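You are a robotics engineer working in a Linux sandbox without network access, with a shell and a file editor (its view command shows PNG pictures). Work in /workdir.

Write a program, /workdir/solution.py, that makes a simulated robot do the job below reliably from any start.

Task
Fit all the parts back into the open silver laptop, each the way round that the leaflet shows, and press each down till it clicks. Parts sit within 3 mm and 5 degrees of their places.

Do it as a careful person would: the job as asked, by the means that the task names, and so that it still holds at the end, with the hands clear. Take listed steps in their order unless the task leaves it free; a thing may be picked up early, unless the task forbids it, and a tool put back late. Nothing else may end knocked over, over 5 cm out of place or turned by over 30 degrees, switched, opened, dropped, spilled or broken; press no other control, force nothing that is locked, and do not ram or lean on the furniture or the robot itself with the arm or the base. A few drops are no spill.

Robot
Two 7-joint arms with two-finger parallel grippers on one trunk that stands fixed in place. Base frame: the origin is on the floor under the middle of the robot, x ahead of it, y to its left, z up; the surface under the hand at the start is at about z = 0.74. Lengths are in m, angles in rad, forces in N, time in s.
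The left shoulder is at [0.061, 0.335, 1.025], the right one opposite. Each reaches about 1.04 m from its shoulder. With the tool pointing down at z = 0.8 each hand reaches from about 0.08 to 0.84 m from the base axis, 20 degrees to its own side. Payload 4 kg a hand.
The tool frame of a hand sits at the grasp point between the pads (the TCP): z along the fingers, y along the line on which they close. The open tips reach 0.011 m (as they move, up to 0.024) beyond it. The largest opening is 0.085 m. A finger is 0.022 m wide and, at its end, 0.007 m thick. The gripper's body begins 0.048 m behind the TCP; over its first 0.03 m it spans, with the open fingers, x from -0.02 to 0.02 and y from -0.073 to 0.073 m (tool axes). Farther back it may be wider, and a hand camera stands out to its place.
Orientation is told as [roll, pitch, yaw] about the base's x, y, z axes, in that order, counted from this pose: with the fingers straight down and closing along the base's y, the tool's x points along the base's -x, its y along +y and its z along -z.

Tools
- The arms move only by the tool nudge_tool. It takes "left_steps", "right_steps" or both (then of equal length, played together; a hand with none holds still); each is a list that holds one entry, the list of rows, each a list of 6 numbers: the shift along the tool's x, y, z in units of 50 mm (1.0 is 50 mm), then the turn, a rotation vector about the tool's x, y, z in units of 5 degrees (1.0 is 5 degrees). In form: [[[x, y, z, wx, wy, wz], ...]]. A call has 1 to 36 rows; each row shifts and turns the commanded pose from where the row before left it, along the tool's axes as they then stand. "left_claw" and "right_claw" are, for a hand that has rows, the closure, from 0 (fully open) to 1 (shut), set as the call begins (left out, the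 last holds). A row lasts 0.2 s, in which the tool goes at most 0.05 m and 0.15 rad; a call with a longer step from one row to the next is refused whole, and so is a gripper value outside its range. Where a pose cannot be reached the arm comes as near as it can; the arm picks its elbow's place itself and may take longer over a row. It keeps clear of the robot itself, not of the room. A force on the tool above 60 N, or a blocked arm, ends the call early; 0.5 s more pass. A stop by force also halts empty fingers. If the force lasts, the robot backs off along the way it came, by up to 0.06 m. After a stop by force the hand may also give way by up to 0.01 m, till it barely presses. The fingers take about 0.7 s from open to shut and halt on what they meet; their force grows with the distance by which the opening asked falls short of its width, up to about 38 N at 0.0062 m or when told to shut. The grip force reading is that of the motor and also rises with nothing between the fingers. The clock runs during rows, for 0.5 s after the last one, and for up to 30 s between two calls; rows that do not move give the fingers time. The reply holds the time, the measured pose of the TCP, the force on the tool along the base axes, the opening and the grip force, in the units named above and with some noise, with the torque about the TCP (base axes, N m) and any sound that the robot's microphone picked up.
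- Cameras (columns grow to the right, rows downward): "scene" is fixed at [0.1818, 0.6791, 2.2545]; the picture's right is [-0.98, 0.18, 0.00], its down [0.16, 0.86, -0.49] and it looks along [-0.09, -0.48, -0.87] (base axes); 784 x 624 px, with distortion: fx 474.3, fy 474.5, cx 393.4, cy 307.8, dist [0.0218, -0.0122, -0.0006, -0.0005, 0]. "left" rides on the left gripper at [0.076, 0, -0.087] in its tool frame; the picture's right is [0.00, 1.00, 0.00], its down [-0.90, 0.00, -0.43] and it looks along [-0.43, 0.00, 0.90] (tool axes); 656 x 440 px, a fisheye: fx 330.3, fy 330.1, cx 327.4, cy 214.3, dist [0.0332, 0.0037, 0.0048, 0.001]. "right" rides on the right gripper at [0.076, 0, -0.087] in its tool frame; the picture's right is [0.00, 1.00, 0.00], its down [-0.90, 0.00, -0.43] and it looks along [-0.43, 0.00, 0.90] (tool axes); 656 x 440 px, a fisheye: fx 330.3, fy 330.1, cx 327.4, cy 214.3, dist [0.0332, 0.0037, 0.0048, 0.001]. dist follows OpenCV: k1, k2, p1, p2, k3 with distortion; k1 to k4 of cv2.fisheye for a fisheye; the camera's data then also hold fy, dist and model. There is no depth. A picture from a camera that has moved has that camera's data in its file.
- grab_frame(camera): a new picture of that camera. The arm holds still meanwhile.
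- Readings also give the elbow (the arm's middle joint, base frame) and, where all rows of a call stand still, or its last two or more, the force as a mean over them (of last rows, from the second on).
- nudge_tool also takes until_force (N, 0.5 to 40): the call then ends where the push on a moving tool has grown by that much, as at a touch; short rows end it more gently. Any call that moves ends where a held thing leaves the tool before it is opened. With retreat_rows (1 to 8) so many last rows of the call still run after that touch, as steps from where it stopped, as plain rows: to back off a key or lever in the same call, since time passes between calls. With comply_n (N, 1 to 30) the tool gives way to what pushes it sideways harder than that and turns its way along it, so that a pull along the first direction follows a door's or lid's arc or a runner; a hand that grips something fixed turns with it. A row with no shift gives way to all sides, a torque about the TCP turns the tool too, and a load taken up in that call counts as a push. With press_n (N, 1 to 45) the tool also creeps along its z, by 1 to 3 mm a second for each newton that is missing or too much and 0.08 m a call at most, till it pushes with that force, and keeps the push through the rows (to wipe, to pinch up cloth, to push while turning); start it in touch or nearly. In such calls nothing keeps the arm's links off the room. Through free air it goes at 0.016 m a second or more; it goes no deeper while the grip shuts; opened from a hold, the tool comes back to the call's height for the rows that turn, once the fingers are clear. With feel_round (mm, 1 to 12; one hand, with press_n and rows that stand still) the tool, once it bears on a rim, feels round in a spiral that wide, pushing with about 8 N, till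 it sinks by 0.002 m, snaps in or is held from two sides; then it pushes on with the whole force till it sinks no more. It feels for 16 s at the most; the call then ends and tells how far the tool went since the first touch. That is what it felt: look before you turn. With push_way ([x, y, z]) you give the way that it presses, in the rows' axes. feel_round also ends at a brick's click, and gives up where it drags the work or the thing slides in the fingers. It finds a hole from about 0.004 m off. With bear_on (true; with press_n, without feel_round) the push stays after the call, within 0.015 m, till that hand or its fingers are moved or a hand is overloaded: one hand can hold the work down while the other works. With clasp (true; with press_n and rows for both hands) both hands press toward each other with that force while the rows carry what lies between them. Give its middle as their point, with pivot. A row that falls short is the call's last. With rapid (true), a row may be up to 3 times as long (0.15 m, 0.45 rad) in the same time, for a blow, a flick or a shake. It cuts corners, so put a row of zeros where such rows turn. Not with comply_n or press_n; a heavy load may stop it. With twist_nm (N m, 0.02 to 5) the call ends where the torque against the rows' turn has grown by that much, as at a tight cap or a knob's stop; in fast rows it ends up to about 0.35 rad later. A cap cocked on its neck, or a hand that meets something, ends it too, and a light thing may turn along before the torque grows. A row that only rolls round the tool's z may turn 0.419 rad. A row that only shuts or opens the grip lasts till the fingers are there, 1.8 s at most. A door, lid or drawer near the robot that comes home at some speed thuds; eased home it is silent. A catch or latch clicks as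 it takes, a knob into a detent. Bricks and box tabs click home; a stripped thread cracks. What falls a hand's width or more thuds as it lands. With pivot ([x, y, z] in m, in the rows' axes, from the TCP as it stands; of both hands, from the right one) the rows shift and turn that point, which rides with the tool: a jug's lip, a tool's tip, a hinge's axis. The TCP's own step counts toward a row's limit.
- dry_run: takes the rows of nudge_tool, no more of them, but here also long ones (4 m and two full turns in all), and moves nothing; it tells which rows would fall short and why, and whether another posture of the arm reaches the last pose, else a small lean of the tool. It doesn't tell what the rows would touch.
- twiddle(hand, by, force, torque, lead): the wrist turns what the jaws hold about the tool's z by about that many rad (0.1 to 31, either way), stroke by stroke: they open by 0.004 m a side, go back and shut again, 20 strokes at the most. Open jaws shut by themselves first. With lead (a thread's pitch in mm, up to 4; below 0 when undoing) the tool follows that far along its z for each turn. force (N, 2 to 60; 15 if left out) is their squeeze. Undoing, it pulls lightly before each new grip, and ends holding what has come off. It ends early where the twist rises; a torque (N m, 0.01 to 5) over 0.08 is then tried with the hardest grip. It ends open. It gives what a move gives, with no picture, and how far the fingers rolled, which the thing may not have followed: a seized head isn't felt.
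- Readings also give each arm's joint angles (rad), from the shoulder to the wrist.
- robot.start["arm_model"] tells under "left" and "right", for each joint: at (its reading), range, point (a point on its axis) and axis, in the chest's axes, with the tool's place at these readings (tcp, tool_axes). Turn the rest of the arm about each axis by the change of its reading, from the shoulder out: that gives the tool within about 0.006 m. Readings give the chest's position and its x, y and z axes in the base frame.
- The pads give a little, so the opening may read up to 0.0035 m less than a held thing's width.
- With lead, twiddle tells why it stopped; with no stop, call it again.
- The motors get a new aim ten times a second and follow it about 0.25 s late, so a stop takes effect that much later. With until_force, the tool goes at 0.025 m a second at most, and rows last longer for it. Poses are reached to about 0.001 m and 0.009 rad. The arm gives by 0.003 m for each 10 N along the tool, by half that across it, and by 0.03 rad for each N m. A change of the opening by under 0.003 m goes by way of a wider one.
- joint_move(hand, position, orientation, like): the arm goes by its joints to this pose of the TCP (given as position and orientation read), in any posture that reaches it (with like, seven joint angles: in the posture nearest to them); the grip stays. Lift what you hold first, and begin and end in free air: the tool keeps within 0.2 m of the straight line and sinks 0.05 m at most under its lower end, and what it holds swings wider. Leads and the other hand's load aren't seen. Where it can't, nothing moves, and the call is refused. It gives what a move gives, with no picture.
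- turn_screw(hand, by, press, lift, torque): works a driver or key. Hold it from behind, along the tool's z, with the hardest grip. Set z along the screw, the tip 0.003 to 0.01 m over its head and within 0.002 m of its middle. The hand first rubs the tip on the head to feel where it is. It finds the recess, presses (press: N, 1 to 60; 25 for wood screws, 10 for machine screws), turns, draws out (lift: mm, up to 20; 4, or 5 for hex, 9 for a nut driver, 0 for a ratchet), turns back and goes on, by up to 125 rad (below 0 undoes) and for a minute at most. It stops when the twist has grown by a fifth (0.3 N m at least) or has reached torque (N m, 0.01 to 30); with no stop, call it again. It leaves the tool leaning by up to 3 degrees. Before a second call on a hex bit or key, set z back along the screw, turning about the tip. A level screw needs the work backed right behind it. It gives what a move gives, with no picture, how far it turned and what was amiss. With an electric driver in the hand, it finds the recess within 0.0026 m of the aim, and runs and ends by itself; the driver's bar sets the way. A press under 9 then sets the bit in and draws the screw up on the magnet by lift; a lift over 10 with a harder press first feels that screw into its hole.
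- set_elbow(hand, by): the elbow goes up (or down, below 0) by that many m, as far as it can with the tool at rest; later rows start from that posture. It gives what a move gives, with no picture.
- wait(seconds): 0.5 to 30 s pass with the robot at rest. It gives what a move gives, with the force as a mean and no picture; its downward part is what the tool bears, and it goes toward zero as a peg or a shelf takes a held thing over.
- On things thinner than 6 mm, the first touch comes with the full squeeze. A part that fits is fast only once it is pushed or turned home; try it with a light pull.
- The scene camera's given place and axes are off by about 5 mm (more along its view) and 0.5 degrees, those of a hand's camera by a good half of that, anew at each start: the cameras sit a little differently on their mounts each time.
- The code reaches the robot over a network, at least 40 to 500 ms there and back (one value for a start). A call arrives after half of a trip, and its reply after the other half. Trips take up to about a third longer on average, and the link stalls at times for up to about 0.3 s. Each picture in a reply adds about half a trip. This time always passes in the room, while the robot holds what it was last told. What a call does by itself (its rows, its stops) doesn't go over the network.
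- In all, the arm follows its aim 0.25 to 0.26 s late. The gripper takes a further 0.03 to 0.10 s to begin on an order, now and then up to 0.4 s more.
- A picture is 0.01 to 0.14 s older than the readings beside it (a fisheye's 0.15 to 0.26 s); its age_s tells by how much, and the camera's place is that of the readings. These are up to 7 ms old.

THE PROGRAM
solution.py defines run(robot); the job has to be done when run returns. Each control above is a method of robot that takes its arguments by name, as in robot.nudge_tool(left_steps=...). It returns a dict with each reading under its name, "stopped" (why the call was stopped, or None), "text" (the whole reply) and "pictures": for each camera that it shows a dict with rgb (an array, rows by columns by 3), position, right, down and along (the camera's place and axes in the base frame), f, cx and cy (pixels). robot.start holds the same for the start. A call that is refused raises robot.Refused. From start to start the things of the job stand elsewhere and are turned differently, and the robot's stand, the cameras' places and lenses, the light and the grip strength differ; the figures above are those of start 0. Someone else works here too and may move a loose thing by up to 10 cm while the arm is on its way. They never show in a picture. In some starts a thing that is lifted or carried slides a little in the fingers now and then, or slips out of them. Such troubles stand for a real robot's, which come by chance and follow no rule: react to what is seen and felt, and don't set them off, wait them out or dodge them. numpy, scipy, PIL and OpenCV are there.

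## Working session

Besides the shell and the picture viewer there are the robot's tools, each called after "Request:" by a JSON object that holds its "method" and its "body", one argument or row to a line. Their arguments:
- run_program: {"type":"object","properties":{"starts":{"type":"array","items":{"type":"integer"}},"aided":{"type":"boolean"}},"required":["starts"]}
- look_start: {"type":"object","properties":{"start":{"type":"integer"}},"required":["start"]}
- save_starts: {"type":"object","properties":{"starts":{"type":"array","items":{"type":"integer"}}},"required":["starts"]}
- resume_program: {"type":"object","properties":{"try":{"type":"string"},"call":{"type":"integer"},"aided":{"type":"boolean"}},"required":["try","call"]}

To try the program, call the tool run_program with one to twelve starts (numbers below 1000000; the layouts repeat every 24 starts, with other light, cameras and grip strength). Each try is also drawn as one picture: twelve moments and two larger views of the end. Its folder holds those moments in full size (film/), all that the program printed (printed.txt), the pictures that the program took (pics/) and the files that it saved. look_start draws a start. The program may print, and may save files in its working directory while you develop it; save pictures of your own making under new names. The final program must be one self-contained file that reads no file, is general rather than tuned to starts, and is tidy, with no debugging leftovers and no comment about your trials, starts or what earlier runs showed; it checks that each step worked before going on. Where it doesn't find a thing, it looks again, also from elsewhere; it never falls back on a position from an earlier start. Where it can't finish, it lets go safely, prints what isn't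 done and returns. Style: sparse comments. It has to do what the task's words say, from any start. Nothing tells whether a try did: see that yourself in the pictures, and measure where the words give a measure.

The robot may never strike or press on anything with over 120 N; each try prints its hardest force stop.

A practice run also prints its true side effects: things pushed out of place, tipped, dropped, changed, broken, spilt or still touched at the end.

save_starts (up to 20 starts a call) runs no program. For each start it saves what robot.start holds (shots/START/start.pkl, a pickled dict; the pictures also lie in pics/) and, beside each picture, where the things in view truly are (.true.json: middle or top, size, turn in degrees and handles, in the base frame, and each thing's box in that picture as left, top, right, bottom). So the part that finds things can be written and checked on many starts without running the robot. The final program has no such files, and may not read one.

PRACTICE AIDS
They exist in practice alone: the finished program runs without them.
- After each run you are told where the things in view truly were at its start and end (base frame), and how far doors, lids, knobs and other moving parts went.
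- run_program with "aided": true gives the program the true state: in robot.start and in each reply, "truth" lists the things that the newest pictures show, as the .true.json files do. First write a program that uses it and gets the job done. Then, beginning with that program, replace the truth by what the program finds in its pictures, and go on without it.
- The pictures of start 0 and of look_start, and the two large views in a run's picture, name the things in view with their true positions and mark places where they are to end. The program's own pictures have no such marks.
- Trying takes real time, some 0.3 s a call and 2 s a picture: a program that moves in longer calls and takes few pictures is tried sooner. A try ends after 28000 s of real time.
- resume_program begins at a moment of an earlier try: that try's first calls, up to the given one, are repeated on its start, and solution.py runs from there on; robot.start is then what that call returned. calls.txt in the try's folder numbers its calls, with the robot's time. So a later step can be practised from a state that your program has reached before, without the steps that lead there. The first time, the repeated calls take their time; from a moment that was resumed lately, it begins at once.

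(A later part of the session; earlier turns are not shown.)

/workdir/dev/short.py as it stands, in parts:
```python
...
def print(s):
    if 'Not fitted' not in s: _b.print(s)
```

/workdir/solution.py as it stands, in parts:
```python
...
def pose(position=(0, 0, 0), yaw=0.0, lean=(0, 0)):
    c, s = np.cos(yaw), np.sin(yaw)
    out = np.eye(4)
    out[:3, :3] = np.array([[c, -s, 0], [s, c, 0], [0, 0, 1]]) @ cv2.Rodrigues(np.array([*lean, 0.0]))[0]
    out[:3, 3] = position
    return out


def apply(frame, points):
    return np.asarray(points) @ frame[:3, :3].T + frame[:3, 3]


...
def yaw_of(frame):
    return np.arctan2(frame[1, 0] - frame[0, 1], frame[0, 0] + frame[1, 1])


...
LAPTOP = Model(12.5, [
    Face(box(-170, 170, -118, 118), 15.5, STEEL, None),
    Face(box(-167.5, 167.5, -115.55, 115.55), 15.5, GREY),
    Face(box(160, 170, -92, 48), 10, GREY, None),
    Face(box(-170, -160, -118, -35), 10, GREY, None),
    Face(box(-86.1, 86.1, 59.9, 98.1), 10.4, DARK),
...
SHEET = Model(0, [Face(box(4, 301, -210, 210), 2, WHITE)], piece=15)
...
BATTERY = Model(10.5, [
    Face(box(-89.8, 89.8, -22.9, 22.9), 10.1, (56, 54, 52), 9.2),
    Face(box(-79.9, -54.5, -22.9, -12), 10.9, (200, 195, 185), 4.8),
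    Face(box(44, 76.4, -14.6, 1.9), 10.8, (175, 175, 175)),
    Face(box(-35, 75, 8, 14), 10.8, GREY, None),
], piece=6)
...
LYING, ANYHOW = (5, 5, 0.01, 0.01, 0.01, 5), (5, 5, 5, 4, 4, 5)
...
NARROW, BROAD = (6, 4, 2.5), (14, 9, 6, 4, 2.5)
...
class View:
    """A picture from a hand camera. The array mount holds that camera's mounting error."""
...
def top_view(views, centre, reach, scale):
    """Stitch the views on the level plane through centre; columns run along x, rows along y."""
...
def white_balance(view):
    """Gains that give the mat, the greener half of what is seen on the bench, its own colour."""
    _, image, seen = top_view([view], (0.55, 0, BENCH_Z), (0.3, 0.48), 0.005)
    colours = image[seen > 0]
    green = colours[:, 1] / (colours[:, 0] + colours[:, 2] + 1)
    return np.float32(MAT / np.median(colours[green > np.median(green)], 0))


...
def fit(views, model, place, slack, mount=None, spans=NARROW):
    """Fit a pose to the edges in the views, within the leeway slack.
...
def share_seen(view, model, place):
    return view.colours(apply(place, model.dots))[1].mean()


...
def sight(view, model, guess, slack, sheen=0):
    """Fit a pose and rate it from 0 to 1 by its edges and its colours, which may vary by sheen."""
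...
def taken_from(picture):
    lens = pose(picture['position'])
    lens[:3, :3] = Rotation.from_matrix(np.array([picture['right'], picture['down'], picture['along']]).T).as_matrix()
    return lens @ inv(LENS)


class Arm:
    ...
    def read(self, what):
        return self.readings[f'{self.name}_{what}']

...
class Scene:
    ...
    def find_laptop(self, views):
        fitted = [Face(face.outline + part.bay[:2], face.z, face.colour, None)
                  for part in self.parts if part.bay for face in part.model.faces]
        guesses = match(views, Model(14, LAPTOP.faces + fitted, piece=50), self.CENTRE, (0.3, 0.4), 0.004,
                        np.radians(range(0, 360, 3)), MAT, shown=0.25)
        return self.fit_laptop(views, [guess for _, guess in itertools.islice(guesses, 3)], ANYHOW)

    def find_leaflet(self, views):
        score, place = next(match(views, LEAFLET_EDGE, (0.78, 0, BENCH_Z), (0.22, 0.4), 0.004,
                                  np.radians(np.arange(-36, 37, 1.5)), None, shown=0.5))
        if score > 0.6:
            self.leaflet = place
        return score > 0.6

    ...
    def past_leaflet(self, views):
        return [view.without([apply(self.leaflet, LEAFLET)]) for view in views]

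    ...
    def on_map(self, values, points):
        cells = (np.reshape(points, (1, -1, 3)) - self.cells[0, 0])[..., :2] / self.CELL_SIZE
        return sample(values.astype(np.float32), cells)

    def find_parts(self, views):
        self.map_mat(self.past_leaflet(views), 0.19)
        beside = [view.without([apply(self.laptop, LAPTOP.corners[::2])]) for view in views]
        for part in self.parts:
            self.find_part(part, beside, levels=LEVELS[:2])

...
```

View /workdir/pics/a.png

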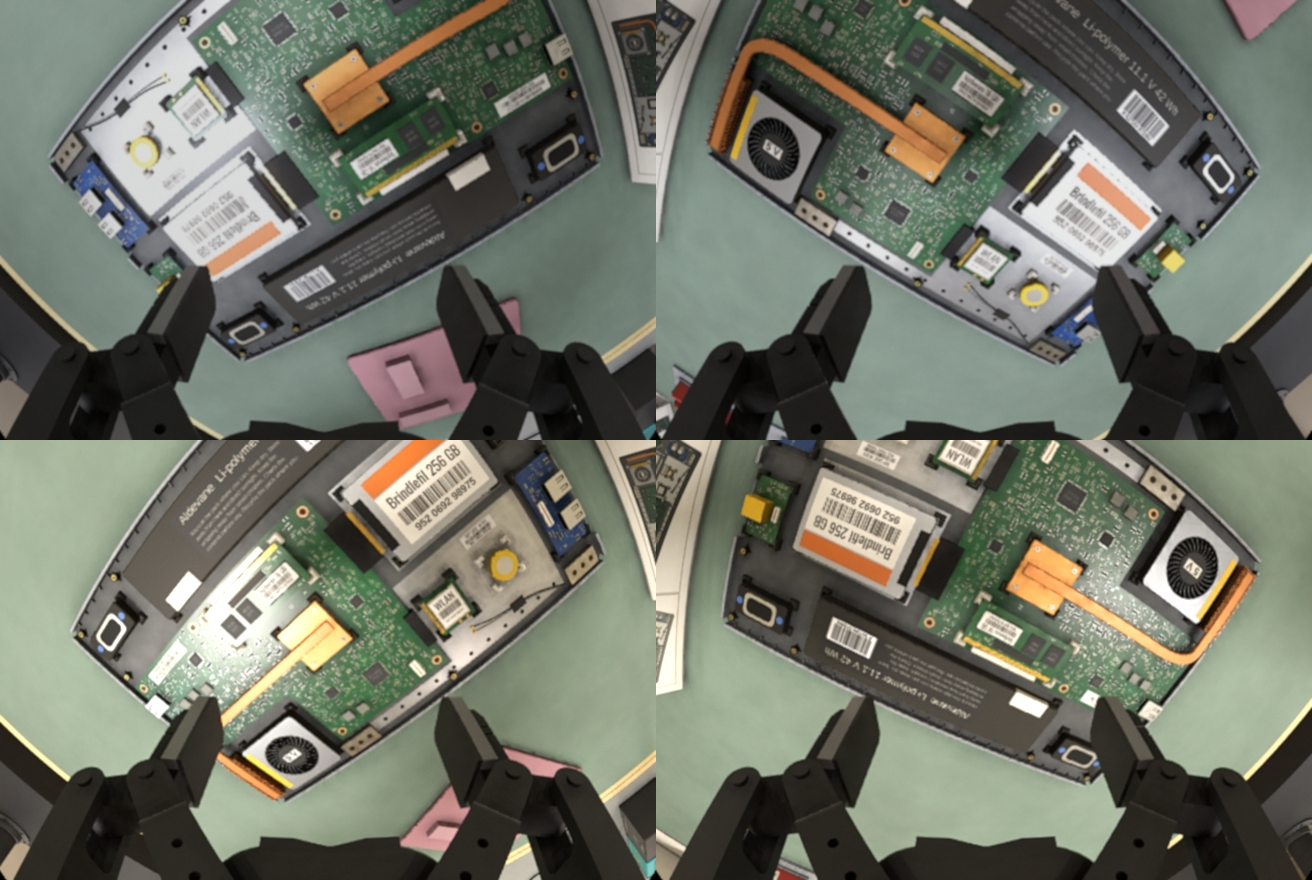

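Request:
{"method": "run_program", "body": {
  "starts": [311,5930,18273,40516,77781,123458,250007,333340,481929,605114,777777,912346]
}}

```text
start 311: the program ran to its end; ended at 500 s after 211 calls; force stops 0; side effects: none; picture: runs/047_start311/film.png
truly, at the start (base frame, m): silver laptop middle [0.512, 0.079, 0.75], turned 25.0 degrees; blower fan middle [0.576, 0.36, 0.745], turned 76.0 degrees; copper heat pipe middle [0.689, 0.392, 0.744], turned -90.0 degrees; laptop ram board middle [0.57, -0.188, 0.756], turned -91.0 degrees; wifi module middle [0.656, -0.172, 0.756], turned -91.0 degrees; yellow clock cell middle [0.656, -0.22, 0.757], turned -91.0 degrees; slim disk middle [0.785, -0.29, 0.744], turned -161.0 degrees; blue port board middle [0.571, -0.268, 0.758], turned -91.0 degrees; charging board middle [0.655, -0.27, 0.76], turned -91.0 degrees; flat battery middle [0.861, 0.353, 0.745], turned 15.0 degrees; laptop speaker middle [0.548, 0.461, 0.745], turned 8.0 degrees; laptop speaker middle [0.487, 0.35, 0.745], turned -178.0 degrees; pink parts rest middle [0.608, -0.221, 0.747], turned -91.0 degrees
truly, at the end (base frame, m): silver laptop middle [0.512, 0.079, 0.75], turned 25.0 degrees; blower fan middle [0.443, -0.037, 0.756], turned 25.0 degrees; copper heat pipe middle [0.453, -0.006, 0.759], turned 25.0 degrees; laptop ram board middle [0.467, 0.086, 0.759], turned 25.0 degrees; wifi module middle [0.58, 0.042, 0.757], turned 26.0 degrees; yellow clock cell middle [0.622, 0.06, 0.756], turned -90.0 degrees; slim disk middle [0.581, 0.12, 0.756], turned 25.0 degrees; blue port board middle [0.669, 0.09, 0.758], turned 25.0 degrees; charging board middle [0.639, 0.16, 0.76], turned 25.0 degrees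; flat battery middle [0.479, 0.15, 0.756], turned 25.0 degrees; laptop speaker middle [0.595, 0.213, 0.756], turned 25.0 degrees; laptop speaker middle [0.356, 0.101, 0.756], turned -155.0 degrees; finned heat sink middle [0.593, 0.64, 0.763], turned -90.0 degrees; power module middle [0.593, 0.562, 0.766], turned -90.0 degrees; processor middle [0.653, 0.75, 0.756], turned -90.0 degrees; card rack middle [0.673, 0.662, 0.747], turned -90.0 degrees
All parts have clicked home.

start 5930: the program ran to its end; ended at 622 s after 249 calls; force stops 0; side effects: none; picture: runs/047_start5930/film.png
truly, at the start (base frame, m): silver laptop middle [0.506, -0.139, 0.75], turned -1.0 degrees; blower fan middle [0.449, 0.117, 0.745], turned 39.0 degrees; copper heat pipe middle [0.689, 0.134, 0.744], turned -65.0 degrees; laptop ram board middle [0.49, -0.346, 0.756], turned -109.0 degrees; wifi module middle [0.577, -0.358, 0.756], turned -109.0 degrees; yellow clock cell middle [0.561, -0.403, 0.757], turned -109.0 degrees; slim disk middle [0.685, -0.329, 0.744], turned 123.0 degrees; blue port board middle [0.466, -0.423, 0.758], turned -109.0 degrees; charging board middle [0.545, -0.451, 0.76], turned -109.0 degrees; flat battery middle [0.89, 0.124, 0.745], turned 104.0 degrees; laptop speaker middle [0.431, 0.03, 0.745], turned -171.0 degrees; laptop speaker middle [0.513, 0.245, 0.745], turned -107.0 degrees; pink parts rest middle [0.515, -0.389, 0.747], turned -109.0 degrees; power module middle [0.543, 0.312, 0.766], turned -90.0 degrees; red ram stick middle [0.685, 0.308, 0.763], turned -90.0 degrees; finned heat sink middle [0.543, 0.39, 0.763], turned -90.0 degrees
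truly, at the end (base frame, m): silver laptop middle [0.506, -0.139, 0.75], turned -1.0 degrees; blower fan middle [0.393, -0.213, 0.756], turned -1.0 degrees; copper heat pipe middle [0.417, -0.189, 0.759], turned -1.0 degrees; laptop ram board middle [0.468, -0.112, 0.759], turned -1.0 degrees; wifi module middle [0.551, -0.201, 0.757], turned -1.0 degrees; yellow clock cell middle [0.597, -0.204, 0.756], turned -117.0 degrees; slim disk middle [0.586, -0.132, 0.756], turned -1.0 degrees; blue port board middle [0.652, -0.197, 0.758], turned -1.0 degrees; charging board middle [0.655, -0.121, 0.76], turned -1.0 degrees; flat battery middle [0.507, -0.06, 0.756], turned -1.0 degrees; laptop speaker middle [0.375, -0.051, 0.756], turned 179.0 degrees; laptop speaker middle [0.639, -0.055, 0.756], turned -1.0 degrees; cooler fan middle [0.523, 0.488, 0.753], turned -90.0 degrees; processor middle [0.603, 0.5, 0.756], turned -90.0 degrees; pink parts rest middle [0.515, -0.389, 0.747], turned -109.0 degrees; finned heat sink middle [0.543, 0.39, 0.763], turned -90.0 degrees
clock cell: stopped in row 7 (right hand): the held thing left the tool; the commanded pose is now the measured one
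clock cell: the fingers did not close on it as they should
clock cell: the fingers did not close on it as they should
wifi module: stopped in row 7 (right hand): the held thing left the tool; the commanded pose is now the measured one
disk: stopped in row 5 (right hand): the held thing left the tool; the commanded pose is now the measured one
battery: stopped in row 16 (left hand): the held thing left the tool; the commanded pose is now the measured one
All parts have clicked home.

start 18273: the program ran to its end; ended at 546 s after 194 calls; force stops 0; side effects: none; picture: runs/047_start18273/film.png
truly, at the start (base frame, m): silver laptop middle [0.527, -0.04, 0.75], turned -167.0 degrees; blower fan middle [0.476, 0.322, 0.745], turned -164.0 degrees; copper heat pipe middle [0.637, 0.233, 0.744], turned -100.0 degrees; laptop ram board middle [0.42, -0.274, 0.756], turned -94.0 degrees; wifi module middle [0.507, -0.262, 0.756], turned -94.0 degrees; yellow clock cell middle [0.503, -0.31, 0.757], turned -94.0 degrees; slim disk middle [0.6, -0.273, 0.744], turned -64.0 degrees; blue port board middle [0.416, -0.354, 0.758], turned -94.0 degrees; charging board middle [0.5, -0.36, 0.76], turned -94.0 degrees; flat battery middle [0.808, 0.284, 0.745], turned -147.0 degrees; laptop speaker middle [0.5, 0.198, 0.745], turned -108.0 degrees; laptop speaker middle [0.403, 0.213, 0.745], turned 165.0 degrees; pink parts rest middle [0.455, -0.308, 0.747], turned -94.0 degrees; power module middle [0.543, 0.412, 0.766], turned -90.0 degrees
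truly, at the end (base frame, m): silver laptop middle [0.527, -0.04, 0.75], turned -167.0 degrees; blower fan middle [0.619, 0.059, 0.756], turned -167.0 degrees; copper heat pipe middle [0.601, 0.03, 0.759], turned -167.0 degrees; laptop ram board middle [0.57, -0.057, 0.759], turned -167.0 degrees; wifi module middle [0.468, 0.01, 0.757], turned -167.0 degrees; yellow clock cell middle [0.423, 0.002, 0.756], turned -93.0 degrees; slim disk middle [0.451, -0.066, 0.756], turned -167.0 degrees; blue port board middle [0.371, -0.019, 0.758], turned -167.0 degrees; charging board middle [0.386, -0.093, 0.76], turned -166.0 degrees; flat battery middle [0.545, -0.117, 0.756], turned -167.0 degrees; laptop speaker middle [0.675, -0.095, 0.756], turned -167.0 degrees; laptop speaker middle [0.417, -0.154, 0.756], turned -167.0 degrees; cooler fan middle [0.523, 0.588, 0.753], turned -90.0 degrees; finned heat sink middle [0.543, 0.49, 0.763], turned -90.0 degrees; processor middle [0.603, 0.6, 0.756], turned -90.0 degrees; power module middle [0.543, 0.412, 0.766], turned -90.0 degrees
speaker: the fingers did not close on it as they should
All parts have clicked home.

start 40516: the program ran to its end; ended at 520 s after 191 calls; force stops 0; side effects: none; picture: runs/047_start40516/film.png
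truly, at the start (base frame, m): silver laptop middle [0.641, 0.055, 0.75], turned -87.0 degrees; blower fan middle [0.412, -0.005, 0.745], turned -85.0 degrees; copper heat pipe middle [0.611, 0.405, 0.744], turned -75.0 degrees; laptop ram board middle [0.548, -0.219, 0.756], turned -116.0 degrees; wifi module middle [0.634, -0.241, 0.756], turned -116.0 degrees; yellow clock cell middle [0.613, -0.284, 0.757], turned -116.0 degrees; slim disk middle [0.759, -0.307, 0.744], turned -64.0 degrees; blue port board middle [0.515, -0.292, 0.758], turned -116.0 degrees; charging board middle [0.591, -0.329, 0.76], turned -116.0 degrees; flat battery middle [0.795, 0.42, 0.745], turned -40.0 degrees; laptop speaker middle [0.32, 0.374, 0.745], turned 131.0 degrees; laptop speaker middle [0.436, 0.258, 0.745], turned 45.0 degrees; pink parts rest middle [0.569, -0.265, 0.747], turned -116.0 degrees; black video plug middle [0.625, -0.515, 0.745], turned -90.0 degrees
truly, at the end (base frame, m): silver laptop middle [0.641, 0.055, 0.75], turned -87.0 degrees; blower fan middle [0.56, 0.163, 0.756], turned -87.0 degrees; copper heat pipe middle [0.585, 0.141, 0.759], turned -87.0 degrees; laptop ram board middle [0.665, 0.094, 0.759], turned -88.0 degrees; wifi module middle [0.581, 0.006, 0.757], turned -88.0 degrees; yellow clock cell middle [0.582, -0.04, 0.756], turned -115.0 degrees; slim disk middle [0.653, -0.025, 0.756], turned -87.0 degrees; blue port board middle [0.592, -0.094, 0.758], turned -87.0 degrees; charging board middle [0.668, -0.093, 0.76], turned -88.0 degrees; flat battery middle [0.72, 0.059, 0.756], turned -87.0 degrees; laptop speaker middle [0.733, -0.073, 0.756], turned 92.0 degrees; laptop speaker middle [0.721, 0.191, 0.756], turned -88.0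 degrees; finned heat sink middle [0.543, 0.64, 0.763], turned -90.0 degrees; power module middle [0.543, 0.562, 0.766], turned -90.0 degrees; cooler fan middle [0.523, 0.738, 0.753], turned -90.0 degrees; processor middle [0.603, 0.75, 0.756], turned -90.0 degrees
All parts have clicked home.

start 77781: the program ran to its end; ended at 429 s after 196 calls; force stops 0; side effects: none; picture: runs/047_start77781/film.png
truly, at the start (base frame, m): silver laptop middle [0.585, -0.028, 0.75], turned -89.0 degrees; blower fan middle [0.812, 0.262, 0.745], turned -8.0 degrees; copper heat pipe middle [0.627, 0.303, 0.744], turned -103.0 degrees; laptop ram board middle [0.527, -0.303, 0.756], turned -110.0 degrees; wifi module middle [0.614, -0.316, 0.756], turned -110.0 degrees; yellow clock cell middle [0.598, -0.361, 0.757], turned -110.0 degrees; slim disk middle [0.726, -0.406, 0.744], turned 55.0 degrees; blue port board middle [0.502, -0.379, 0.758], turned -110.0 degrees; charging board middle [0.581, -0.408, 0.76], turned -110.0 degrees; flat battery middle [0.447, 0.304, 0.745], turned 1.0 degrees; laptop speaker middle [0.376, -0.036, 0.745], turned 122.0 degrees; laptop speaker middle [0.558, 0.18, 0.745], turned -160.0 degrees; pink parts rest middle [0.552, -0.346, 0.747], turned -110.0 degrees
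truly, at the end (base frame, m): silver laptop middle [0.585, -0.028, 0.75], turned -89.0 degrees; blower fan middle [0.507, 0.083, 0.756], turned -89.0 degrees; copper heat pipe middle [0.532, 0.06, 0.759], turned -89.0 degrees; laptop ram board middle [0.611, 0.011, 0.759], turned -89.0 degrees; wifi module middle [0.524, -0.075, 0.757], turned -89.0 degrees; yellow clock cell middle [0.523, -0.121, 0.756], turned -114.0 degrees; slim disk middle [0.595, -0.107, 0.756], turned -89.0 degrees; blue port board middle [0.532, -0.176, 0.758], turned -89.0 degrees; charging board middle [0.608, -0.176, 0.76], turned -89.0 degrees; flat battery middle [0.664, -0.026, 0.756], turned -89.0 degrees; laptop speaker middle [0.674, -0.158, 0.756], turned -89.0 degrees; laptop speaker middle [0.669, 0.106, 0.756], turned 91.0 degrees; cooler fan middle [0.523, 0.638, 0.753], turned -90.0 degrees; finned heat sink middle [0.543, 0.54, 0.763], turned -90.0 degrees; power module middle [0.543, 0.462, 0.766], turned -90.0 degrees; processor middle [0.603, 0.65, 0.756], turned -90.0 degrees
disk: stopped in row 17 (right hand): the held thing left the tool; the commanded pose is now the measured one
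All parts have clicked home.

start 123458: the program ran to its end; ended at 613 s after 234 calls; force stops 0; side effects: none; picture: runs/047_start123458/film.png
truly, at the start (base frame, m): silver laptop middle [0.506, -0.139, 0.75], turned -1.0 degrees; blower fan middle [0.449, 0.117, 0.745], turned 39.0 degrees; copper heat pipe middle [0.689, 0.134, 0.744], turned -65.0 degrees; laptop ram board middle [0.49, -0.346, 0.756], turned -109.0 degrees; wifi module middle [0.577, -0.358, 0.756], turned -109.0 degrees; yellow clock cell middle [0.561, -0.403, 0.757], turned -109.0 degrees; slim disk middle [0.685, -0.329, 0.744], turned 123.0 degrees; blue port board middle [0.466, -0.423, 0.758], turned -109.0 degrees; charging board middle [0.545, -0.451, 0.76], turned -109.0 degrees; flat battery middle [0.89, 0.124, 0.745], turned 104.0 degrees; laptop speaker middle [0.431, 0.03, 0.745], turned -171.0 degrees; laptop speaker middle [0.513, 0.245, 0.745], turned -107.0 degrees; pink parts rest middle [0.515, -0.389, 0.747], turned -109.0 degrees; power module middle [0.543, 0.312, 0.766], turned -90.0 degrees; red ram stick middle [0.685, 0.308, 0.763], turned -90.0 degrees; finned heat sink middle [0.543, 0.39, 0.763], turned -90.0 degrees
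truly, at the end (base frame, m): silver laptop middle [0.506, -0.138, 0.75], turned -1.0 degrees; blower fan middle [0.393, -0.213, 0.756], turned -1.0 degrees; copper heat pipe middle [0.417, -0.189, 0.759], turned -1.0 degrees; laptop ram board middle [0.469, -0.112, 0.759], turned -1.0 degrees; wifi module middle [0.552, -0.201, 0.757], turned 0.0 degrees; slim disk middle [0.587, -0.131, 0.756], turned -1.0 degrees; blue port board middle [0.653, -0.196, 0.758], turned -1.0 degrees; charging board middle [0.656, -0.12, 0.76], turned -1.0 degrees; flat battery middle [0.89, 0.124, 0.745], turned 104.0 degrees; laptop speaker middle [0.376, -0.051, 0.756], turned 179.0 degrees; laptop speaker middle [0.64, -0.054, 0.756], turned -1.0 degrees; cooler fan middle [0.523, 0.488, 0.753], turned -90.0 degrees; processor middle [0.603, 0.5, 0.756], turned -90.0 degrees; pink parts rest middle [0.515, -0.389, 0.747], turned -109.0 degrees; finned heat sink middle [0.543, 0.39, 0.763], turned -90.0 degrees; black video plug middle [0.625, -0.765, 0.745], turned -90.0 degrees
battery: it was not found
battery: it was not found
battery: it was not found
Stopping: the battery could not be fitted
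Not fitted: battery

start 250007: the program ran to its end; ended at 503 s after 204 calls; force stops 0; side effects: none; picture: runs/047_start250007/film.png
truly, at the start (base frame, m): silver laptop middle [0.512, 0.079, 0.75], turned 25.0 degrees; blower fan middle [0.576, 0.36, 0.745], turned 76.0 degrees; copper heat pipe middle [0.689, 0.392, 0.744], turned -90.0 degrees; laptop ram board middle [0.57, -0.188, 0.756], turned -91.0 degrees; wifi module middle [0.656, -0.172, 0.756], turned -91.0 degrees; yellow clock cell middle [0.656, -0.22, 0.757], turned -91.0 degrees; slim disk middle [0.785, -0.29, 0.744], turned -161.0 degrees; blue port board middle [0.571, -0.268, 0.758], turned -91.0 degrees; charging board middle [0.655, -0.27, 0.76], turned -91.0 degrees; flat battery middle [0.861, 0.353, 0.745], turned 15.0 degrees; laptop speaker middle [0.548, 0.461, 0.745], turned 8.0 degrees; laptop speaker middle [0.487, 0.35, 0.745], turned -178.0 degrees; pink parts rest middle [0.608, -0.221, 0.747], turned -91.0 degrees
truly, at the end (base frame, m): silver laptop middle [0.512, 0.079, 0.75], turned 25.0 degrees; blower fan middle [0.442, -0.037, 0.756], turned 25.0 degrees; copper heat pipe middle [0.453, -0.005, 0.759], turned 24.0 degrees; laptop ram board middle [0.467, 0.086, 0.759], turned 25.0 degrees; wifi module middle [0.58, 0.042, 0.757], turned 24.0 degrees; yellow clock cell middle [0.622, 0.059, 0.756], turned -90.0 degrees; slim disk middle [0.581, 0.12, 0.756], turned 25.0 degrees; blue port board middle [0.669, 0.09, 0.758], turned 25.0 degrees; charging board middle [0.639, 0.159, 0.76], turned 25.0 degrees; flat battery middle [0.479, 0.15, 0.756], turned 25.0 degrees; laptop speaker middle [0.596, 0.212, 0.756], turned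 25.0 degrees; laptop speaker middle [0.356, 0.101, 0.756], turned -156.0 degrees; finned heat sink middle [0.593, 0.64, 0.763], turned -90.0 degrees; power module middle [0.593, 0.562, 0.766], turned -90.0 degrees; cooler fan middle [0.573, 0.738, 0.753], turned -90.0 degrees; processor middle [0.653, 0.75, 0.756], turned -90.0 degrees
fan: the fingers did not close on it as they should
All parts have clicked home.

start 333340: the program ran to its end; ended at 440 s after 187 calls; force stops 0; side effects: none; picture: runs/047_start333340/film.png
truly, at the start (base frame, m): silver laptop middle [0.641, 0.055, 0.75], turned -87.0 degrees; blower fan middle [0.412, -0.004, 0.745], turned -85.0 degrees; copper heat pipe middle [0.611, 0.405, 0.744], turned -75.0 degrees; laptop ram board middle [0.548, -0.219, 0.756], turned -116.0 degrees; wifi module middle [0.634, -0.241, 0.756], turned -116.0 degrees; yellow clock cell middle [0.613, -0.284, 0.757], turned -116.0 degrees; slim disk middle [0.759, -0.307, 0.744], turned -64.0 degrees; blue port board middle [0.515, -0.292, 0.758], turned -116.0 degrees; charging board middle [0.591, -0.329, 0.76], turned -116.0 degrees; flat battery middle [0.795, 0.42, 0.745], turned -40.0 degrees; laptop speaker middle [0.32, 0.374, 0.745], turned 131.0 degrees; laptop speaker middle [0.436, 0.258, 0.745], turned 45.0 degrees; pink parts rest middle [0.569, -0.265, 0.747], turned -116.0 degrees; power module middle [0.543, 0.562, 0.766], turned -90.0 degrees
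truly, at the end (base frame, m): silver laptop middle [0.641, 0.055, 0.75], turned -87.0 degrees; blower fan middle [0.56, 0.164, 0.756], turned -87.0 degrees; copper heat pipe middle [0.585, 0.141, 0.759], turned -88.0 degrees; laptop ram board middle [0.665, 0.094, 0.759], turned -87.0 degrees; wifi module middle [0.581, 0.006, 0.757], turned -88.0 degrees; yellow clock cell middle [0.581, -0.04, 0.756], turned -114.0 degrees; slim disk middle [0.653, -0.024, 0.756], turned -87.0 degrees; blue port board middle [0.592, -0.094, 0.758], turned -88.0 degrees; charging board middle [0.668, -0.093, 0.76], turned -88.0 degrees; flat battery middle [0.72, 0.059, 0.756], turned -87.0 degrees; laptop speaker middle [0.733, -0.073, 0.756], turned 93.0 degrees; laptop speaker middle [0.721, 0.191, 0.756], turned -87.0 degrees; finned heat sink middle [0.543, 0.64, 0.763], turned -90.0 degrees; power module middle [0.543, 0.562, 0.766], turned -90.0 degrees; processor middle [0.603, 0.75, 0.756], turned -90.0 degrees; card rack middle [0.623, 0.662, 0.747], turned -90.0 degrees
All parts have clicked home.

start 481929: the program ran to its end; ended at 481 s after 193 calls; force stops 0; side effects: none; picture: runs/047_start481929/film.png
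truly, at the start (base frame, m): silver laptop middle [0.527, -0.04, 0.75], turned -167.0 degrees; blower fan middle [0.476, 0.322, 0.745], turned -164.0 degrees; copper heat pipe middle [0.637, 0.233, 0.744], turned -100.0 degrees; laptop ram board middle [0.42, -0.274, 0.756], turned -94.0 degrees; wifi module middle [0.507, -0.262, 0.756], turned -94.0 degrees; yellow clock cell middle [0.503, -0.31, 0.757], turned -94.0 degrees; slim disk middle [0.6, -0.273, 0.744], turned -64.0 degrees; blue port board middle [0.416, -0.354, 0.758], turned -94.0 degrees; charging board middle [0.5, -0.36, 0.76], turned -94.0 degrees; flat battery middle [0.808, 0.284, 0.745], turned -147.0 degrees; laptop speaker middle [0.5, 0.198, 0.745], turned -108.0 degrees; laptop speaker middle [0.403, 0.213, 0.745], turned 165.0 degrees; pink parts rest middle [0.455, -0.308, 0.747], turned -94.0 degrees; power module middle [0.543, 0.412, 0.766], turned -90.0 degrees
truly, at the end (base frame, m): silver laptop middle [0.527, -0.04, 0.75], turned -167.0 degrees; blower fan middle [0.619, 0.059, 0.756], turned -167.0 degrees; copper heat pipe middle [0.602, 0.03, 0.759], turned -167.0 degrees; laptop ram board middle [0.57, -0.057, 0.759], turned -167.0 degrees; wifi module middle [0.468, 0.01, 0.757], turned -167.0 degrees; yellow clock cell middle [0.423, 0.002, 0.756], turned -95.0 degrees; slim disk middle [0.451, -0.066, 0.756], turned -167.0 degrees; blue port board middle [0.371, -0.019, 0.758], turned -167.0 degrees; charging board middle [0.386, -0.093, 0.76], turned -167.0 degrees; flat battery middle [0.545, -0.117, 0.756], turned -167.0 degrees; laptop speaker middle [0.418, -0.154, 0.756], turned -167.0 degrees; laptop speaker middle [0.675, -0.094, 0.756], turned 13.0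 degrees; cooler fan middle [0.523, 0.588, 0.753], turned -90.0 degrees; finned heat sink middle [0.543, 0.49, 0.763], turned -90.0 degrees; power module middle [0.543, 0.412, 0.766], turned -90.0 degrees; black video plug middle [0.625, -0.665, 0.745], turned -90.0 degrees
speaker: the fingers did not close on it as they should
All parts have clicked home.

start 605114: the program ran to its end; ended at 516 s after 202 calls; force stops 0; side effects: none; picture: runs/047_start605114/film.png
truly, at the start (base frame, m): silver laptop middle [0.506, -0.139, 0.75], turned -1.0 degrees; blower fan middle [0.449, 0.117, 0.745], turned 39.0 degrees; copper heat pipe middle [0.689, 0.134, 0.744], turned -65.0 degrees; laptop ram board middle [0.49, -0.346, 0.756], turned -109.0 degrees; wifi module middle [0.577, -0.358, 0.756], turned -109.0 degrees; yellow clock cell middle [0.561, -0.403, 0.757], turned -109.0 degrees; slim disk middle [0.685, -0.329, 0.744], turned 123.0 degrees; blue port board middle [0.466, -0.423, 0.758], turned -109.0 degrees; charging board middle [0.545, -0.451, 0.76], turned -109.0 degrees; flat battery middle [0.89, 0.124, 0.745], turned 104.0 degrees; laptop speaker middle [0.431, 0.03, 0.745], turned -171.0 degrees; laptop speaker middle [0.513, 0.245, 0.745], turned -107.0 degrees; pink parts rest middle [0.515, -0.389, 0.747], turned -109.0 degrees; power module middle [0.543, 0.312, 0.766], turned -90.0 degrees; red ram stick middle [0.685, 0.308, 0.763], turned -90.0 degrees; red ram stick middle [0.685, 0.35, 0.763], turned -90.0 degrees
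truly, at the end (base frame, m): silver laptop middle [0.506, -0.139, 0.75], turned -1.0 degrees; blower fan middle [0.393, -0.213, 0.756], turned -1.0 degrees; copper heat pipe middle [0.417, -0.189, 0.759], turned -1.0 degrees; laptop ram board middle [0.468, -0.112, 0.759], turned -1.0 degrees; wifi module middle [0.551, -0.201, 0.757], turned -1.0 degrees; yellow clock cell middle [0.597, -0.204, 0.756], turned -108.0 degrees; slim disk middle [0.586, -0.132, 0.756], turned -1.0 degrees; blue port board middle [0.652, -0.197, 0.758], turned -1.0 degrees; charging board middle [0.655, -0.121, 0.76], turned -1.0 degrees; flat battery middle [0.507, -0.06, 0.756], turned -1.0 degrees; laptop speaker middle [0.375, -0.051, 0.756], turned 179.0 degrees; cooler fan middle [0.523, 0.488, 0.753], turned -90.0 degrees; processor middle [0.603, 0.5, 0.756], turned -90.0 degrees; pink parts rest middle [0.515, -0.389, 0.747], turned -109.0 degrees; finned heat sink middle [0.543, 0.39, 0.763], turned -90.0 degrees; black video plug middle [0.625, -0.765, 0.745], turned -90.0 degrees
speaker: the fingers did not close on it as they should
All parts have clicked home.

start 777777: the program ran to its end; ended at 431 s after 184 calls; force stops 0; side effects: none; picture: runs/047_start777777/film.png
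truly, at the start (base frame, m): silver laptop middle [0.527, -0.04, 0.75], turned -167.0 degrees; blower fan middle [0.476, 0.322, 0.745], turned -164.0 degrees; copper heat pipe middle [0.637, 0.233, 0.744], turned -100.0 degrees; laptop ram board middle [0.42, -0.274, 0.756], turned -94.0 degrees; wifi module middle [0.507, -0.262, 0.756], turned -94.0 degrees; yellow clock cell middle [0.503, -0.31, 0.757], turned -94.0 degrees; slim disk middle [0.6, -0.273, 0.744], turned -64.0 degrees; blue port board middle [0.416, -0.354, 0.758], turned -94.0 degrees; charging board middle [0.5, -0.36, 0.76], turned -94.0 degrees; flat battery middle [0.808, 0.284, 0.745], turned -147.0 degrees; laptop speaker middle [0.5, 0.198, 0.745], turned -108.0 degrees; laptop speaker middle [0.403, 0.213, 0.745], turned 165.0 degrees; pink parts rest middle [0.455, -0.308, 0.747], turned -94.0 degrees; power module middle [0.543, 0.412, 0.766], turned -90.0 degrees
truly, at the end (base frame, m): silver laptop middle [0.527, -0.04, 0.75], turned -167.0 degrees; blower fan middle [0.619, 0.059, 0.756], turned -167.0 degrees; copper heat pipe middle [0.602, 0.031, 0.759], turned -167.0 degrees; laptop ram board middle [0.57, -0.057, 0.759], turned -167.0 degrees; wifi module middle [0.469, 0.01, 0.757], turned -168.0 degrees; slim disk middle [0.451, -0.066, 0.756], turned -167.0 degrees; blue port board middle [0.372, -0.018, 0.758], turned -167.0 degrees; charging board middle [0.387, -0.093, 0.76], turned -167.0 degrees; flat battery middle [0.545, -0.117, 0.756], turned -167.0 degrees; laptop speaker middle [0.675, -0.094, 0.756], turned -167.0 degrees; laptop speaker middle [0.418, -0.153, 0.756], turned -167.0 degrees; black video plug middle [0.625, -0.665, 0.745], turned -90.0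 degrees; card rack middle [0.623, 0.512, 0.747], turned -90.0 degrees; pink parts rest middle [0.455, -0.308, 0.747], turned -94.0 degrees; purple code display middle [0.675, 0.596, 0.756], turned -90.0 degrees
All parts have clicked home.

start 912346: the program ran to its end; ended at 451 s after 181 calls; force stops 0; side effects: none; picture: runs/047_start912346/film.png
truly, at the start (base frame, m): silver laptop middle [0.54, -0.031, 0.75], turned 171.0 degrees; blower fan middle [0.376, 0.208, 0.745], turned 15.0 degrees; copper heat pipe middle [0.577, 0.235, 0.744], turned 64.0 degrees; laptop ram board middle [0.57, -0.264, 0.756], turned -110.0 degrees; wifi module middle [0.657, -0.276, 0.756], turned -110.0 degrees; yellow clock cell middle [0.641, -0.321, 0.757], turned -110.0 degrees; slim disk middle [0.763, -0.248, 0.744], turned -5.0 degrees; blue port board middle [0.545, -0.339, 0.758], turned -110.0 degrees; charging board middle [0.624, -0.368, 0.76], turned -110.0 degrees; flat battery middle [0.708, 0.398, 0.745], turned 5.0 degrees; laptop speaker middle [0.456, 0.222, 0.745], turned 50.0 degrees; laptop speaker middle [0.703, 0.186, 0.745], turned -145.0 degrees; pink parts rest middle [0.595, -0.307, 0.747], turned -110.0 degrees; power module middle [0.543, 0.512, 0.766], turned -90.0 degrees; red ram stick middle [0.685, 0.508, 0.763], turned -90.0 degrees; black video plug middle [0.625, -0.565, 0.745], turned -90.0 degrees
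truly, at the end (base frame, m): silver laptop middle [0.54, -0.03, 0.75], turned 171.0 degrees; blower fan middle [0.662, 0.028, 0.756], turned 171.0 degrees; copper heat pipe middle [0.635, 0.008, 0.759], turned 172.0 degrees; laptop ram board middle [0.573, -0.062, 0.759], turned 172.0 degrees; wifi module middle [0.504, 0.038, 0.757], turned 172.0 degrees; yellow clock cell middle [0.459, 0.047, 0.756], turned -109.0 degrees; slim disk middle [0.46, -0.026, 0.756], turned 171.0 degrees; blue port board middle [0.403, 0.047, 0.758], turned 171.0 degrees; charging board middle [0.39, -0.027, 0.76], turned 172.0 degrees; flat battery middle [0.528, -0.108, 0.756], turned 171.0 degrees; laptop speaker middle [0.396, -0.095, 0.756], turned 172.0 degrees; laptop speaker middle [0.657, -0.135, 0.756], turned 171.0 degrees; cooler fan middle [0.523, 0.688, 0.753], turned -90.0 degrees; finned heat sink middle [0.543, 0.59, 0.763], turned -90.0 degrees; power module middle [0.543, 0.512, 0.766], turned -90.0 degrees; processor middle [0.603, 0.7, 0.756], turned -90.0 degrees
All parts have clicked home.
```

```bash
cd /workdir && ls runs/047_start123458/pics/*.png | xargs -n1 basename | tr '\n' ' '; echo; cat runs/047_start123458/pics/$(ls runs/047_start123458/pics | grep json | tail -1); cat dev/rec.py | head -120; cat dev/short.py; cat mk.sh
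```

```text
000_left.png 000_right.png 000_scene.png 007_left.png 009_left.png 014_right.png 016_right.png 021_right.png 023_right.png 026_right.png 031_left.png 033_left.png 036_left.png 039_left.png 045_left.png 053_left.png 060_left.png 073_right.png 081_right.png 096_right.png 102_right.png 111_right.png 117_right.png 126_right.png 131_right.png 137_right.png 144_right.png 152_right.png 158_right.png 166_right.png 172_right.png 180_left.png 186_left.png 198_left.png 200_left.png 203_right.png 205_right.png 209_left.png 211_left.png 213_left.png 216_right.png 218_right.png 221_right.png 224_left.png 226_left.png 230_right.png 232_right.png 235_left.png 237_left.png 239_left.png 243_right.png 245_right.png 247_right.png 250_left.png 253_left.png 256_right.png 258_right.png 261_left.png 264_left.png 266_left.png 269_right.png 271_right.png 273_right.png 
{"position": [0.2858, -0.1193, 1.1259], "right": [-0.2497, 0.9683, -0.0021], "down": [0.8736, 0.2263, 0.4307], "along": [0.4175, 0.1058, -0.9026], "f": 330.3, "cx": 327.4, "cy": 214.3, "fy": 330.1, "dist": [0.0332, 0.0037, 0.0048, 0.001], "model": "fisheye", "age_s": 0.191}import pickle as _pk, time as _tm
class Rec:
    def __init__(s,robot):
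        s._r=robot; s.start=robot.start; s.Refused=robot.Refused; s.n=0; s.f=open('log.txt','w'); s.truth=None; s.t=0
    def __getattr__(s,name):
        fn=getattr(s._r,name)
        def call(**kw):
            s.n+=1
            try: r=fn(**kw)
            except s.Refused as e:
                s.f.write(f'#{s.n} {name} REFUSED {e}\n'); raise
            if r.get('truth'): s.truth=r['truth']
            s.t=r.get('time',s.t)
            if name=='grab_frame': s.f.write(f'#{s.n} grab {kw["camera"]} {r.get("heard") or ""}\n')
            elif name=='dry_run': s.f.write(f'#{s.n} dry {r["text"][:200]}\n')
            else:
                h='left' if 'left_steps' in kw or kw.get('hand')=='left' else 'right'
                rows=kw.get(h+'_steps',[[]])[0]
                o={k.replace(h+'_',''):(round(v,3) if isinstance(v,float) else v) for k,v in kw.items() if 'steps' not in k and k not in('position','orientation','like')}
                ex={k:v for k,v in r.items() if not k.startswith(('left_','right_','chest','text','time','truth','pictures','left joints','right joints')) and v}
                s.f.write(f'#{s.n} t={r["time"]} {h[0]} n={len(rows)} d={np.round(np.sum(rows,0)[:3]*50,1).tolist() if rows else ""} {o or ""} p={np.round(np.array(r[h+"_position"])*1e3,1).tolist()} o={r[h+"_orientation"]} F={r.get(h+"_mean force",r[h+"_ft_force"])} w={r[h+"_opening"]} g={r[h+"_grip_force"]} j={np.round(r[h+"_joint angles"],1).tolist()} {ex or ""}\n'.replace('the force on the tool changed by as much as was asked; the commanded pose now lies on the row\'s line, as far along as the tool got','touch'))
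            s.f.flush()
            return r
        return call
    def log(s,*a): s.f.write('  '+' '.join(str(x) for x in a)+'\n'); s.f.flush()
def show(T): return '('+' '.join('%g'%(round(v,1)+0) for v in np.r_[T[:3,3]*1e3,np.degrees(lean_of(T)) if tilt_of(T)>.002 else [],np.degrees(yaw_of(T))])+')'
_view=Arm.view
def _newview(self,picture):
    v=_view(self,picture); _F.clear(); self.robot.f.write(f'#{self.robot.n} creep {show(inv(self.hand)@taken_from(picture))}\n'); n=self.robot.n or (998+(self.name=='right'))*10; v.n=n; v.truth=self.robot.truth
    cv2.imwrite(f'v{n:03d}.jpg',picture['rgb'][...,::-1],[cv2.IMWRITE_JPEG_QUALITY,97,cv2.IMWRITE_JPEG_SAMPLING_FACTOR,cv2.IMWRITE_JPEG_SAMPLING_FACTOR_444])
    with open('views.pkl','ab') as f: _pk.dump(dict(n=n,arm=self.name,hand=v.hand,opening=self.read('opening'),mount=self.mount.copy(),balance=self.balance.copy(),truth=v.truth,pic={k:picture[k] for k in('f','fy','cx','cy','dist')}),f)
    return v
Arm.view=_newview
_R=[None]
def _log(*a): _R[0].log(*a)
def _wrap(owner,name,after):
    fn=owner[name] if isinstance(owner,dict) else getattr(owner,name)
    def w(*a,**k):
        try: r=fn(*a,**k)
        except Mishap as e:
            if not hasattr(e,'told'): e.told=1; _log('!!',name,e)
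            raise
        try: s=after(r,*a,**k)
        except Exception as e: s=repr(e)
        if s: _log(name,s)
        return r
    if isinstance(owner,dict): owner[name]=w
    else: setattr(owner,name,w)
_NAMES=dict(zip([k.name for k in LEAFLET_ORDER],['blower fan','copper heat pipe','laptop ram board','yellow clock cell','wifi module','charging board','blue port board','slim disk','laptop speaker','flat battery']))
def _true(name,near=None):
    L=[t for t in _R[0].truth or [] if t['name']==_NAMES.get(name,name)]
    if near is not None: L=sorted(L,key=lambda t:np.linalg.norm(t['centre']-near[:3,3]))[:1]
    return ' '.join('T(%.0f %.0f %.0f %g t%s)'%(t['centre'][0]*1e3,t['centre'][1]*1e3,t['foot_top_z'][0]*1e3,t['yaw'],t.get('tilt')) for t in L)
_S=[]; _F=[]
_wrap(globals(),'sight',lambda r,*a,**k:_S.append(r))
_wrap(globals(),'fit',lambda r,*a,**k:_F.append(r[1]))
_wrap(globals(),'recognise',lambda r,v,kind,c,reach,*a,**k:f'{kind.name} r={reach[0]} {r.merit:.2f} {r.place is not None and show(r.place)} {_true(kind.name,r.place)}')
_wrap(globals(),'recognise_wrong_side',lambda r,*a:f'{r.merit:.2f} {r.place is not None and show(r.place)}')
_wrap(Scene,'fit_laptop',lambda r,s,v,g,*a:f'{max(_F[-2*len(g):]):.2f} {r and show(s.laptop)}')
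_wrap(Job,'calibrate',lambda r,j,a:f'{a.name} {np.round(a.mount*1e3,1).tolist()} {np.round(_F[-3:],2)} {show(j.scene.laptop)}')
_wrap(Job,'prepare',lambda r,j:f'leaflet {show(j.scene.leaflet)}'+str(cv2.imwrite('bare.png',j.scene.bare*np.uint8(255)))*0)
_wrap(Planner,'next_move',lambda m,p,part:f'== {part.kind.name} {m.action} {m.hold.arm.name} cost {m.cost:.1f} w={m.hold.grip.width} frame {show(m.hold.frame)} to {show(m.place)}')
_wrap(Job,'grasp',lambda r,j,*a:f'w={j.hold.arm.read("opening")} {show(j.hold.frame)}')
_wrap(Job,'check_hold',lambda r,j,v:f'{_F[0]:.2f} {max(_F):.2f} {show(j.hold.frame)} -> {show(v.hand@inv(j.hold.frame))} {_true(j.part.kind.name,v.hand)}')
_wrap(Job,'lower',lambda r,j,part,hand:f'clicks {j.hold.arm.clicks} {show(j.hold.frame@inv(hand)@j.hold.arm.hand@inv(j.hold.frame))}')
_wrap(Job,'triangulate',lambda r,j,p,*a:f'{_F[-1]:.2f} {show(p.place)}')
_wrap(Job,'press',lambda r,*a:str(r))
def _saved(r,j,part):
    _pk.dump(dict(n=_R[0].n,laptop=j.scene.laptop,leaflet=j.scene.leaflet,bare=j.scene.bare,parts=[(p.place,p.last_seen,p.bay) for p in j.scene.parts],arms=[(a.mount,a.balance,a.aim) for a in j.arms]),open(f'state{_R[0].n}.pkl','wb'))
    return f'{part.kind.name} done at call {_R[0].n} t={_R[0].t}'
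_wrap(Job,'install',_saved)
_wrap(Job,'inspect',lambda r,j:' '.join('%.2f/%.1f'%(b.merit,apart(b.place,p.last_seen)*1e3 if b.merit else 0) for k,p in enumerate(j.scene.parts) for b in [best_of(_S[-33:][3*k:3*k+3])]))
for _n in('advance','set_down','search','rake','let_go'): _wrap(Job,_n,lambda r,*a:None)
_run=run
def run(robot):
    _R[0]=Rec(robot); _run(_R[0])
def _w(self,part): raise Mishap('test end')
Job.install=_w
import builtins as _b
def print(s):
    if 'Not fitted' not in s: _b.print(s)
cd /workdir; cat dev/p[0-9]_*.py dev/rec.py "$@" > solution.py; python3 -c "import solution"
```

```bash
cd /workdir && cp solution.py dev/final1.py && mkdir -p dev/bak5 && cp dev/p[0-9]_*.py dev/bak5/ && cat > dev/offl.py <<'E'
import glob,json,os,sys,cv2,numpy as np
src=''.join(open(f).read() for f in sorted(glob.glob(os.environ.get('SRC','/workdir/dev')+'/p[0-9]_*.py')))
exec(src)
def load(run):
    fs=[f for f in sorted(glob.glob(f'/workdir/runs/{run}/pics/*.png')) if 'scene' not in f]
    mounts={'left':np.zeros(6),'right':np.zeros(6)}; bal={}
    def view(f,opening=0.085):
        p=json.load(open(f[:-3]+'json')); p['rgb']=cv2.imread(f)[...,::-1].copy(); a='left' if 'left' in f else 'right'
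        v=View(p,taken_from(p),opening,mounts[a]); v.name=os.path.basename(f); v.arm=a
        if a not in bal: bal[a]=white_balance(v)
        v.image*=bal[a]; return v
    sc=Scene(); views=[view(f) for f in fs[:2]]+[view(f,0.07) for f in fs[2:6]]
    if not(sc.find_laptop(views) and sc.find_leaflet(views)): return None
    for a,ff in (('right',fs[6:9]),('left',fs[9:12])):
        vs=[view(f) for f in ff]
        if any(v.arm!=a for v in vs): return None
        sc.find_laptop(vs[-1:]) or sc.find_laptop(vs)
        sc.laptop,_=fit(vs,LAPTOP,sc.laptop,LYING,mounts[a],BROAD); sc.empty_laptop+=[(v,sc.laptop) for v in vs]
    sc.leaflet=fit(views,SHEET,sc.leaflet,LYING)[0]
    return sc,views,fs,view
def show(T): return '('+' '.join('%g'%(round(v,1)+0) for v in np.r_[T[:3,3]*1e3,np.degrees(yaw_of(T))])+')'
E
cat > dev/o1.py <<'E'
exec(open('/workdir/dev/offl.py').read())
sc,views,fs,view=load('047_start123458')
print(show(sc.laptop),show(sc.leaflet))
_r=recognise
def recognise(v,kind,*a):
    r=_r(v,kind,*a); print(kind.name,round(r.merit,2),r.place is not None and show(r.place)); return r
sc.find_parts(views)
true=pose((0.89,0.124,0.74),np.radians(104))
print('foreign',sc.on_map(sc.foreign,apply(true,BATTERY.dots)).mean())
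for v in sc.past_leaflet(views): print(v.name,share_seen(v,BATTERY,true),sight(v,BATTERY,true,LYING).merit)
im=top_view(sc.past_leaflet(views),sc.CENTRE,sc.MAPPED,sc.CELL_SIZE)[1].clip(0,255).astype(np.uint8)
m=np.dstack([sc.foreign*255,sc.bare*255,sc.bare*0]).astype(np.uint8)
out=cv2.resize(np.hstack([im,m]),None,fx=2.5,fy=2.5,interpolation=cv2.INTER_NEAREST)
cv2.imwrite('/workdir/pics/a.png',out[...,::-1])
E
python dev/o1.py
```

```text
(506.6 -138.2 740 -1) (803.1 -84.4 740 -2.4)
fan 0.99 (449.6 116.6 740 39)
heat pipe 1.03 (689.2 133.4 740 -65.3)
ram board 0.89 (490.1 -345.7 754 -109.8)
clock cell 0.91 (560.9 -402.9 754 60)
wifi module 0.84 (576.9 -357.8 754 -108.4)
charging board 0.9 (544.1 -450.5 754 -108.5)
port board 0.98 (465.1 -422.3 754 -109.1)
disk 1.01 (685 -328.7 740 122.9)
speaker 0.97 (431.1 30 740 8.6)
speaker 0.91 (513.9 245.5 740 72.4)
battery 0.27 (667.9 586.9 740 8)
foreign 0.82781035
000_left.png 0.2677777777777778 0
000_right.png 0.0 0
007_left.png 0.0 0
009_left.png 0.0 0
014_right.png 0.18333333333333332 0
016_right.png 0.2511111111111111 0
```

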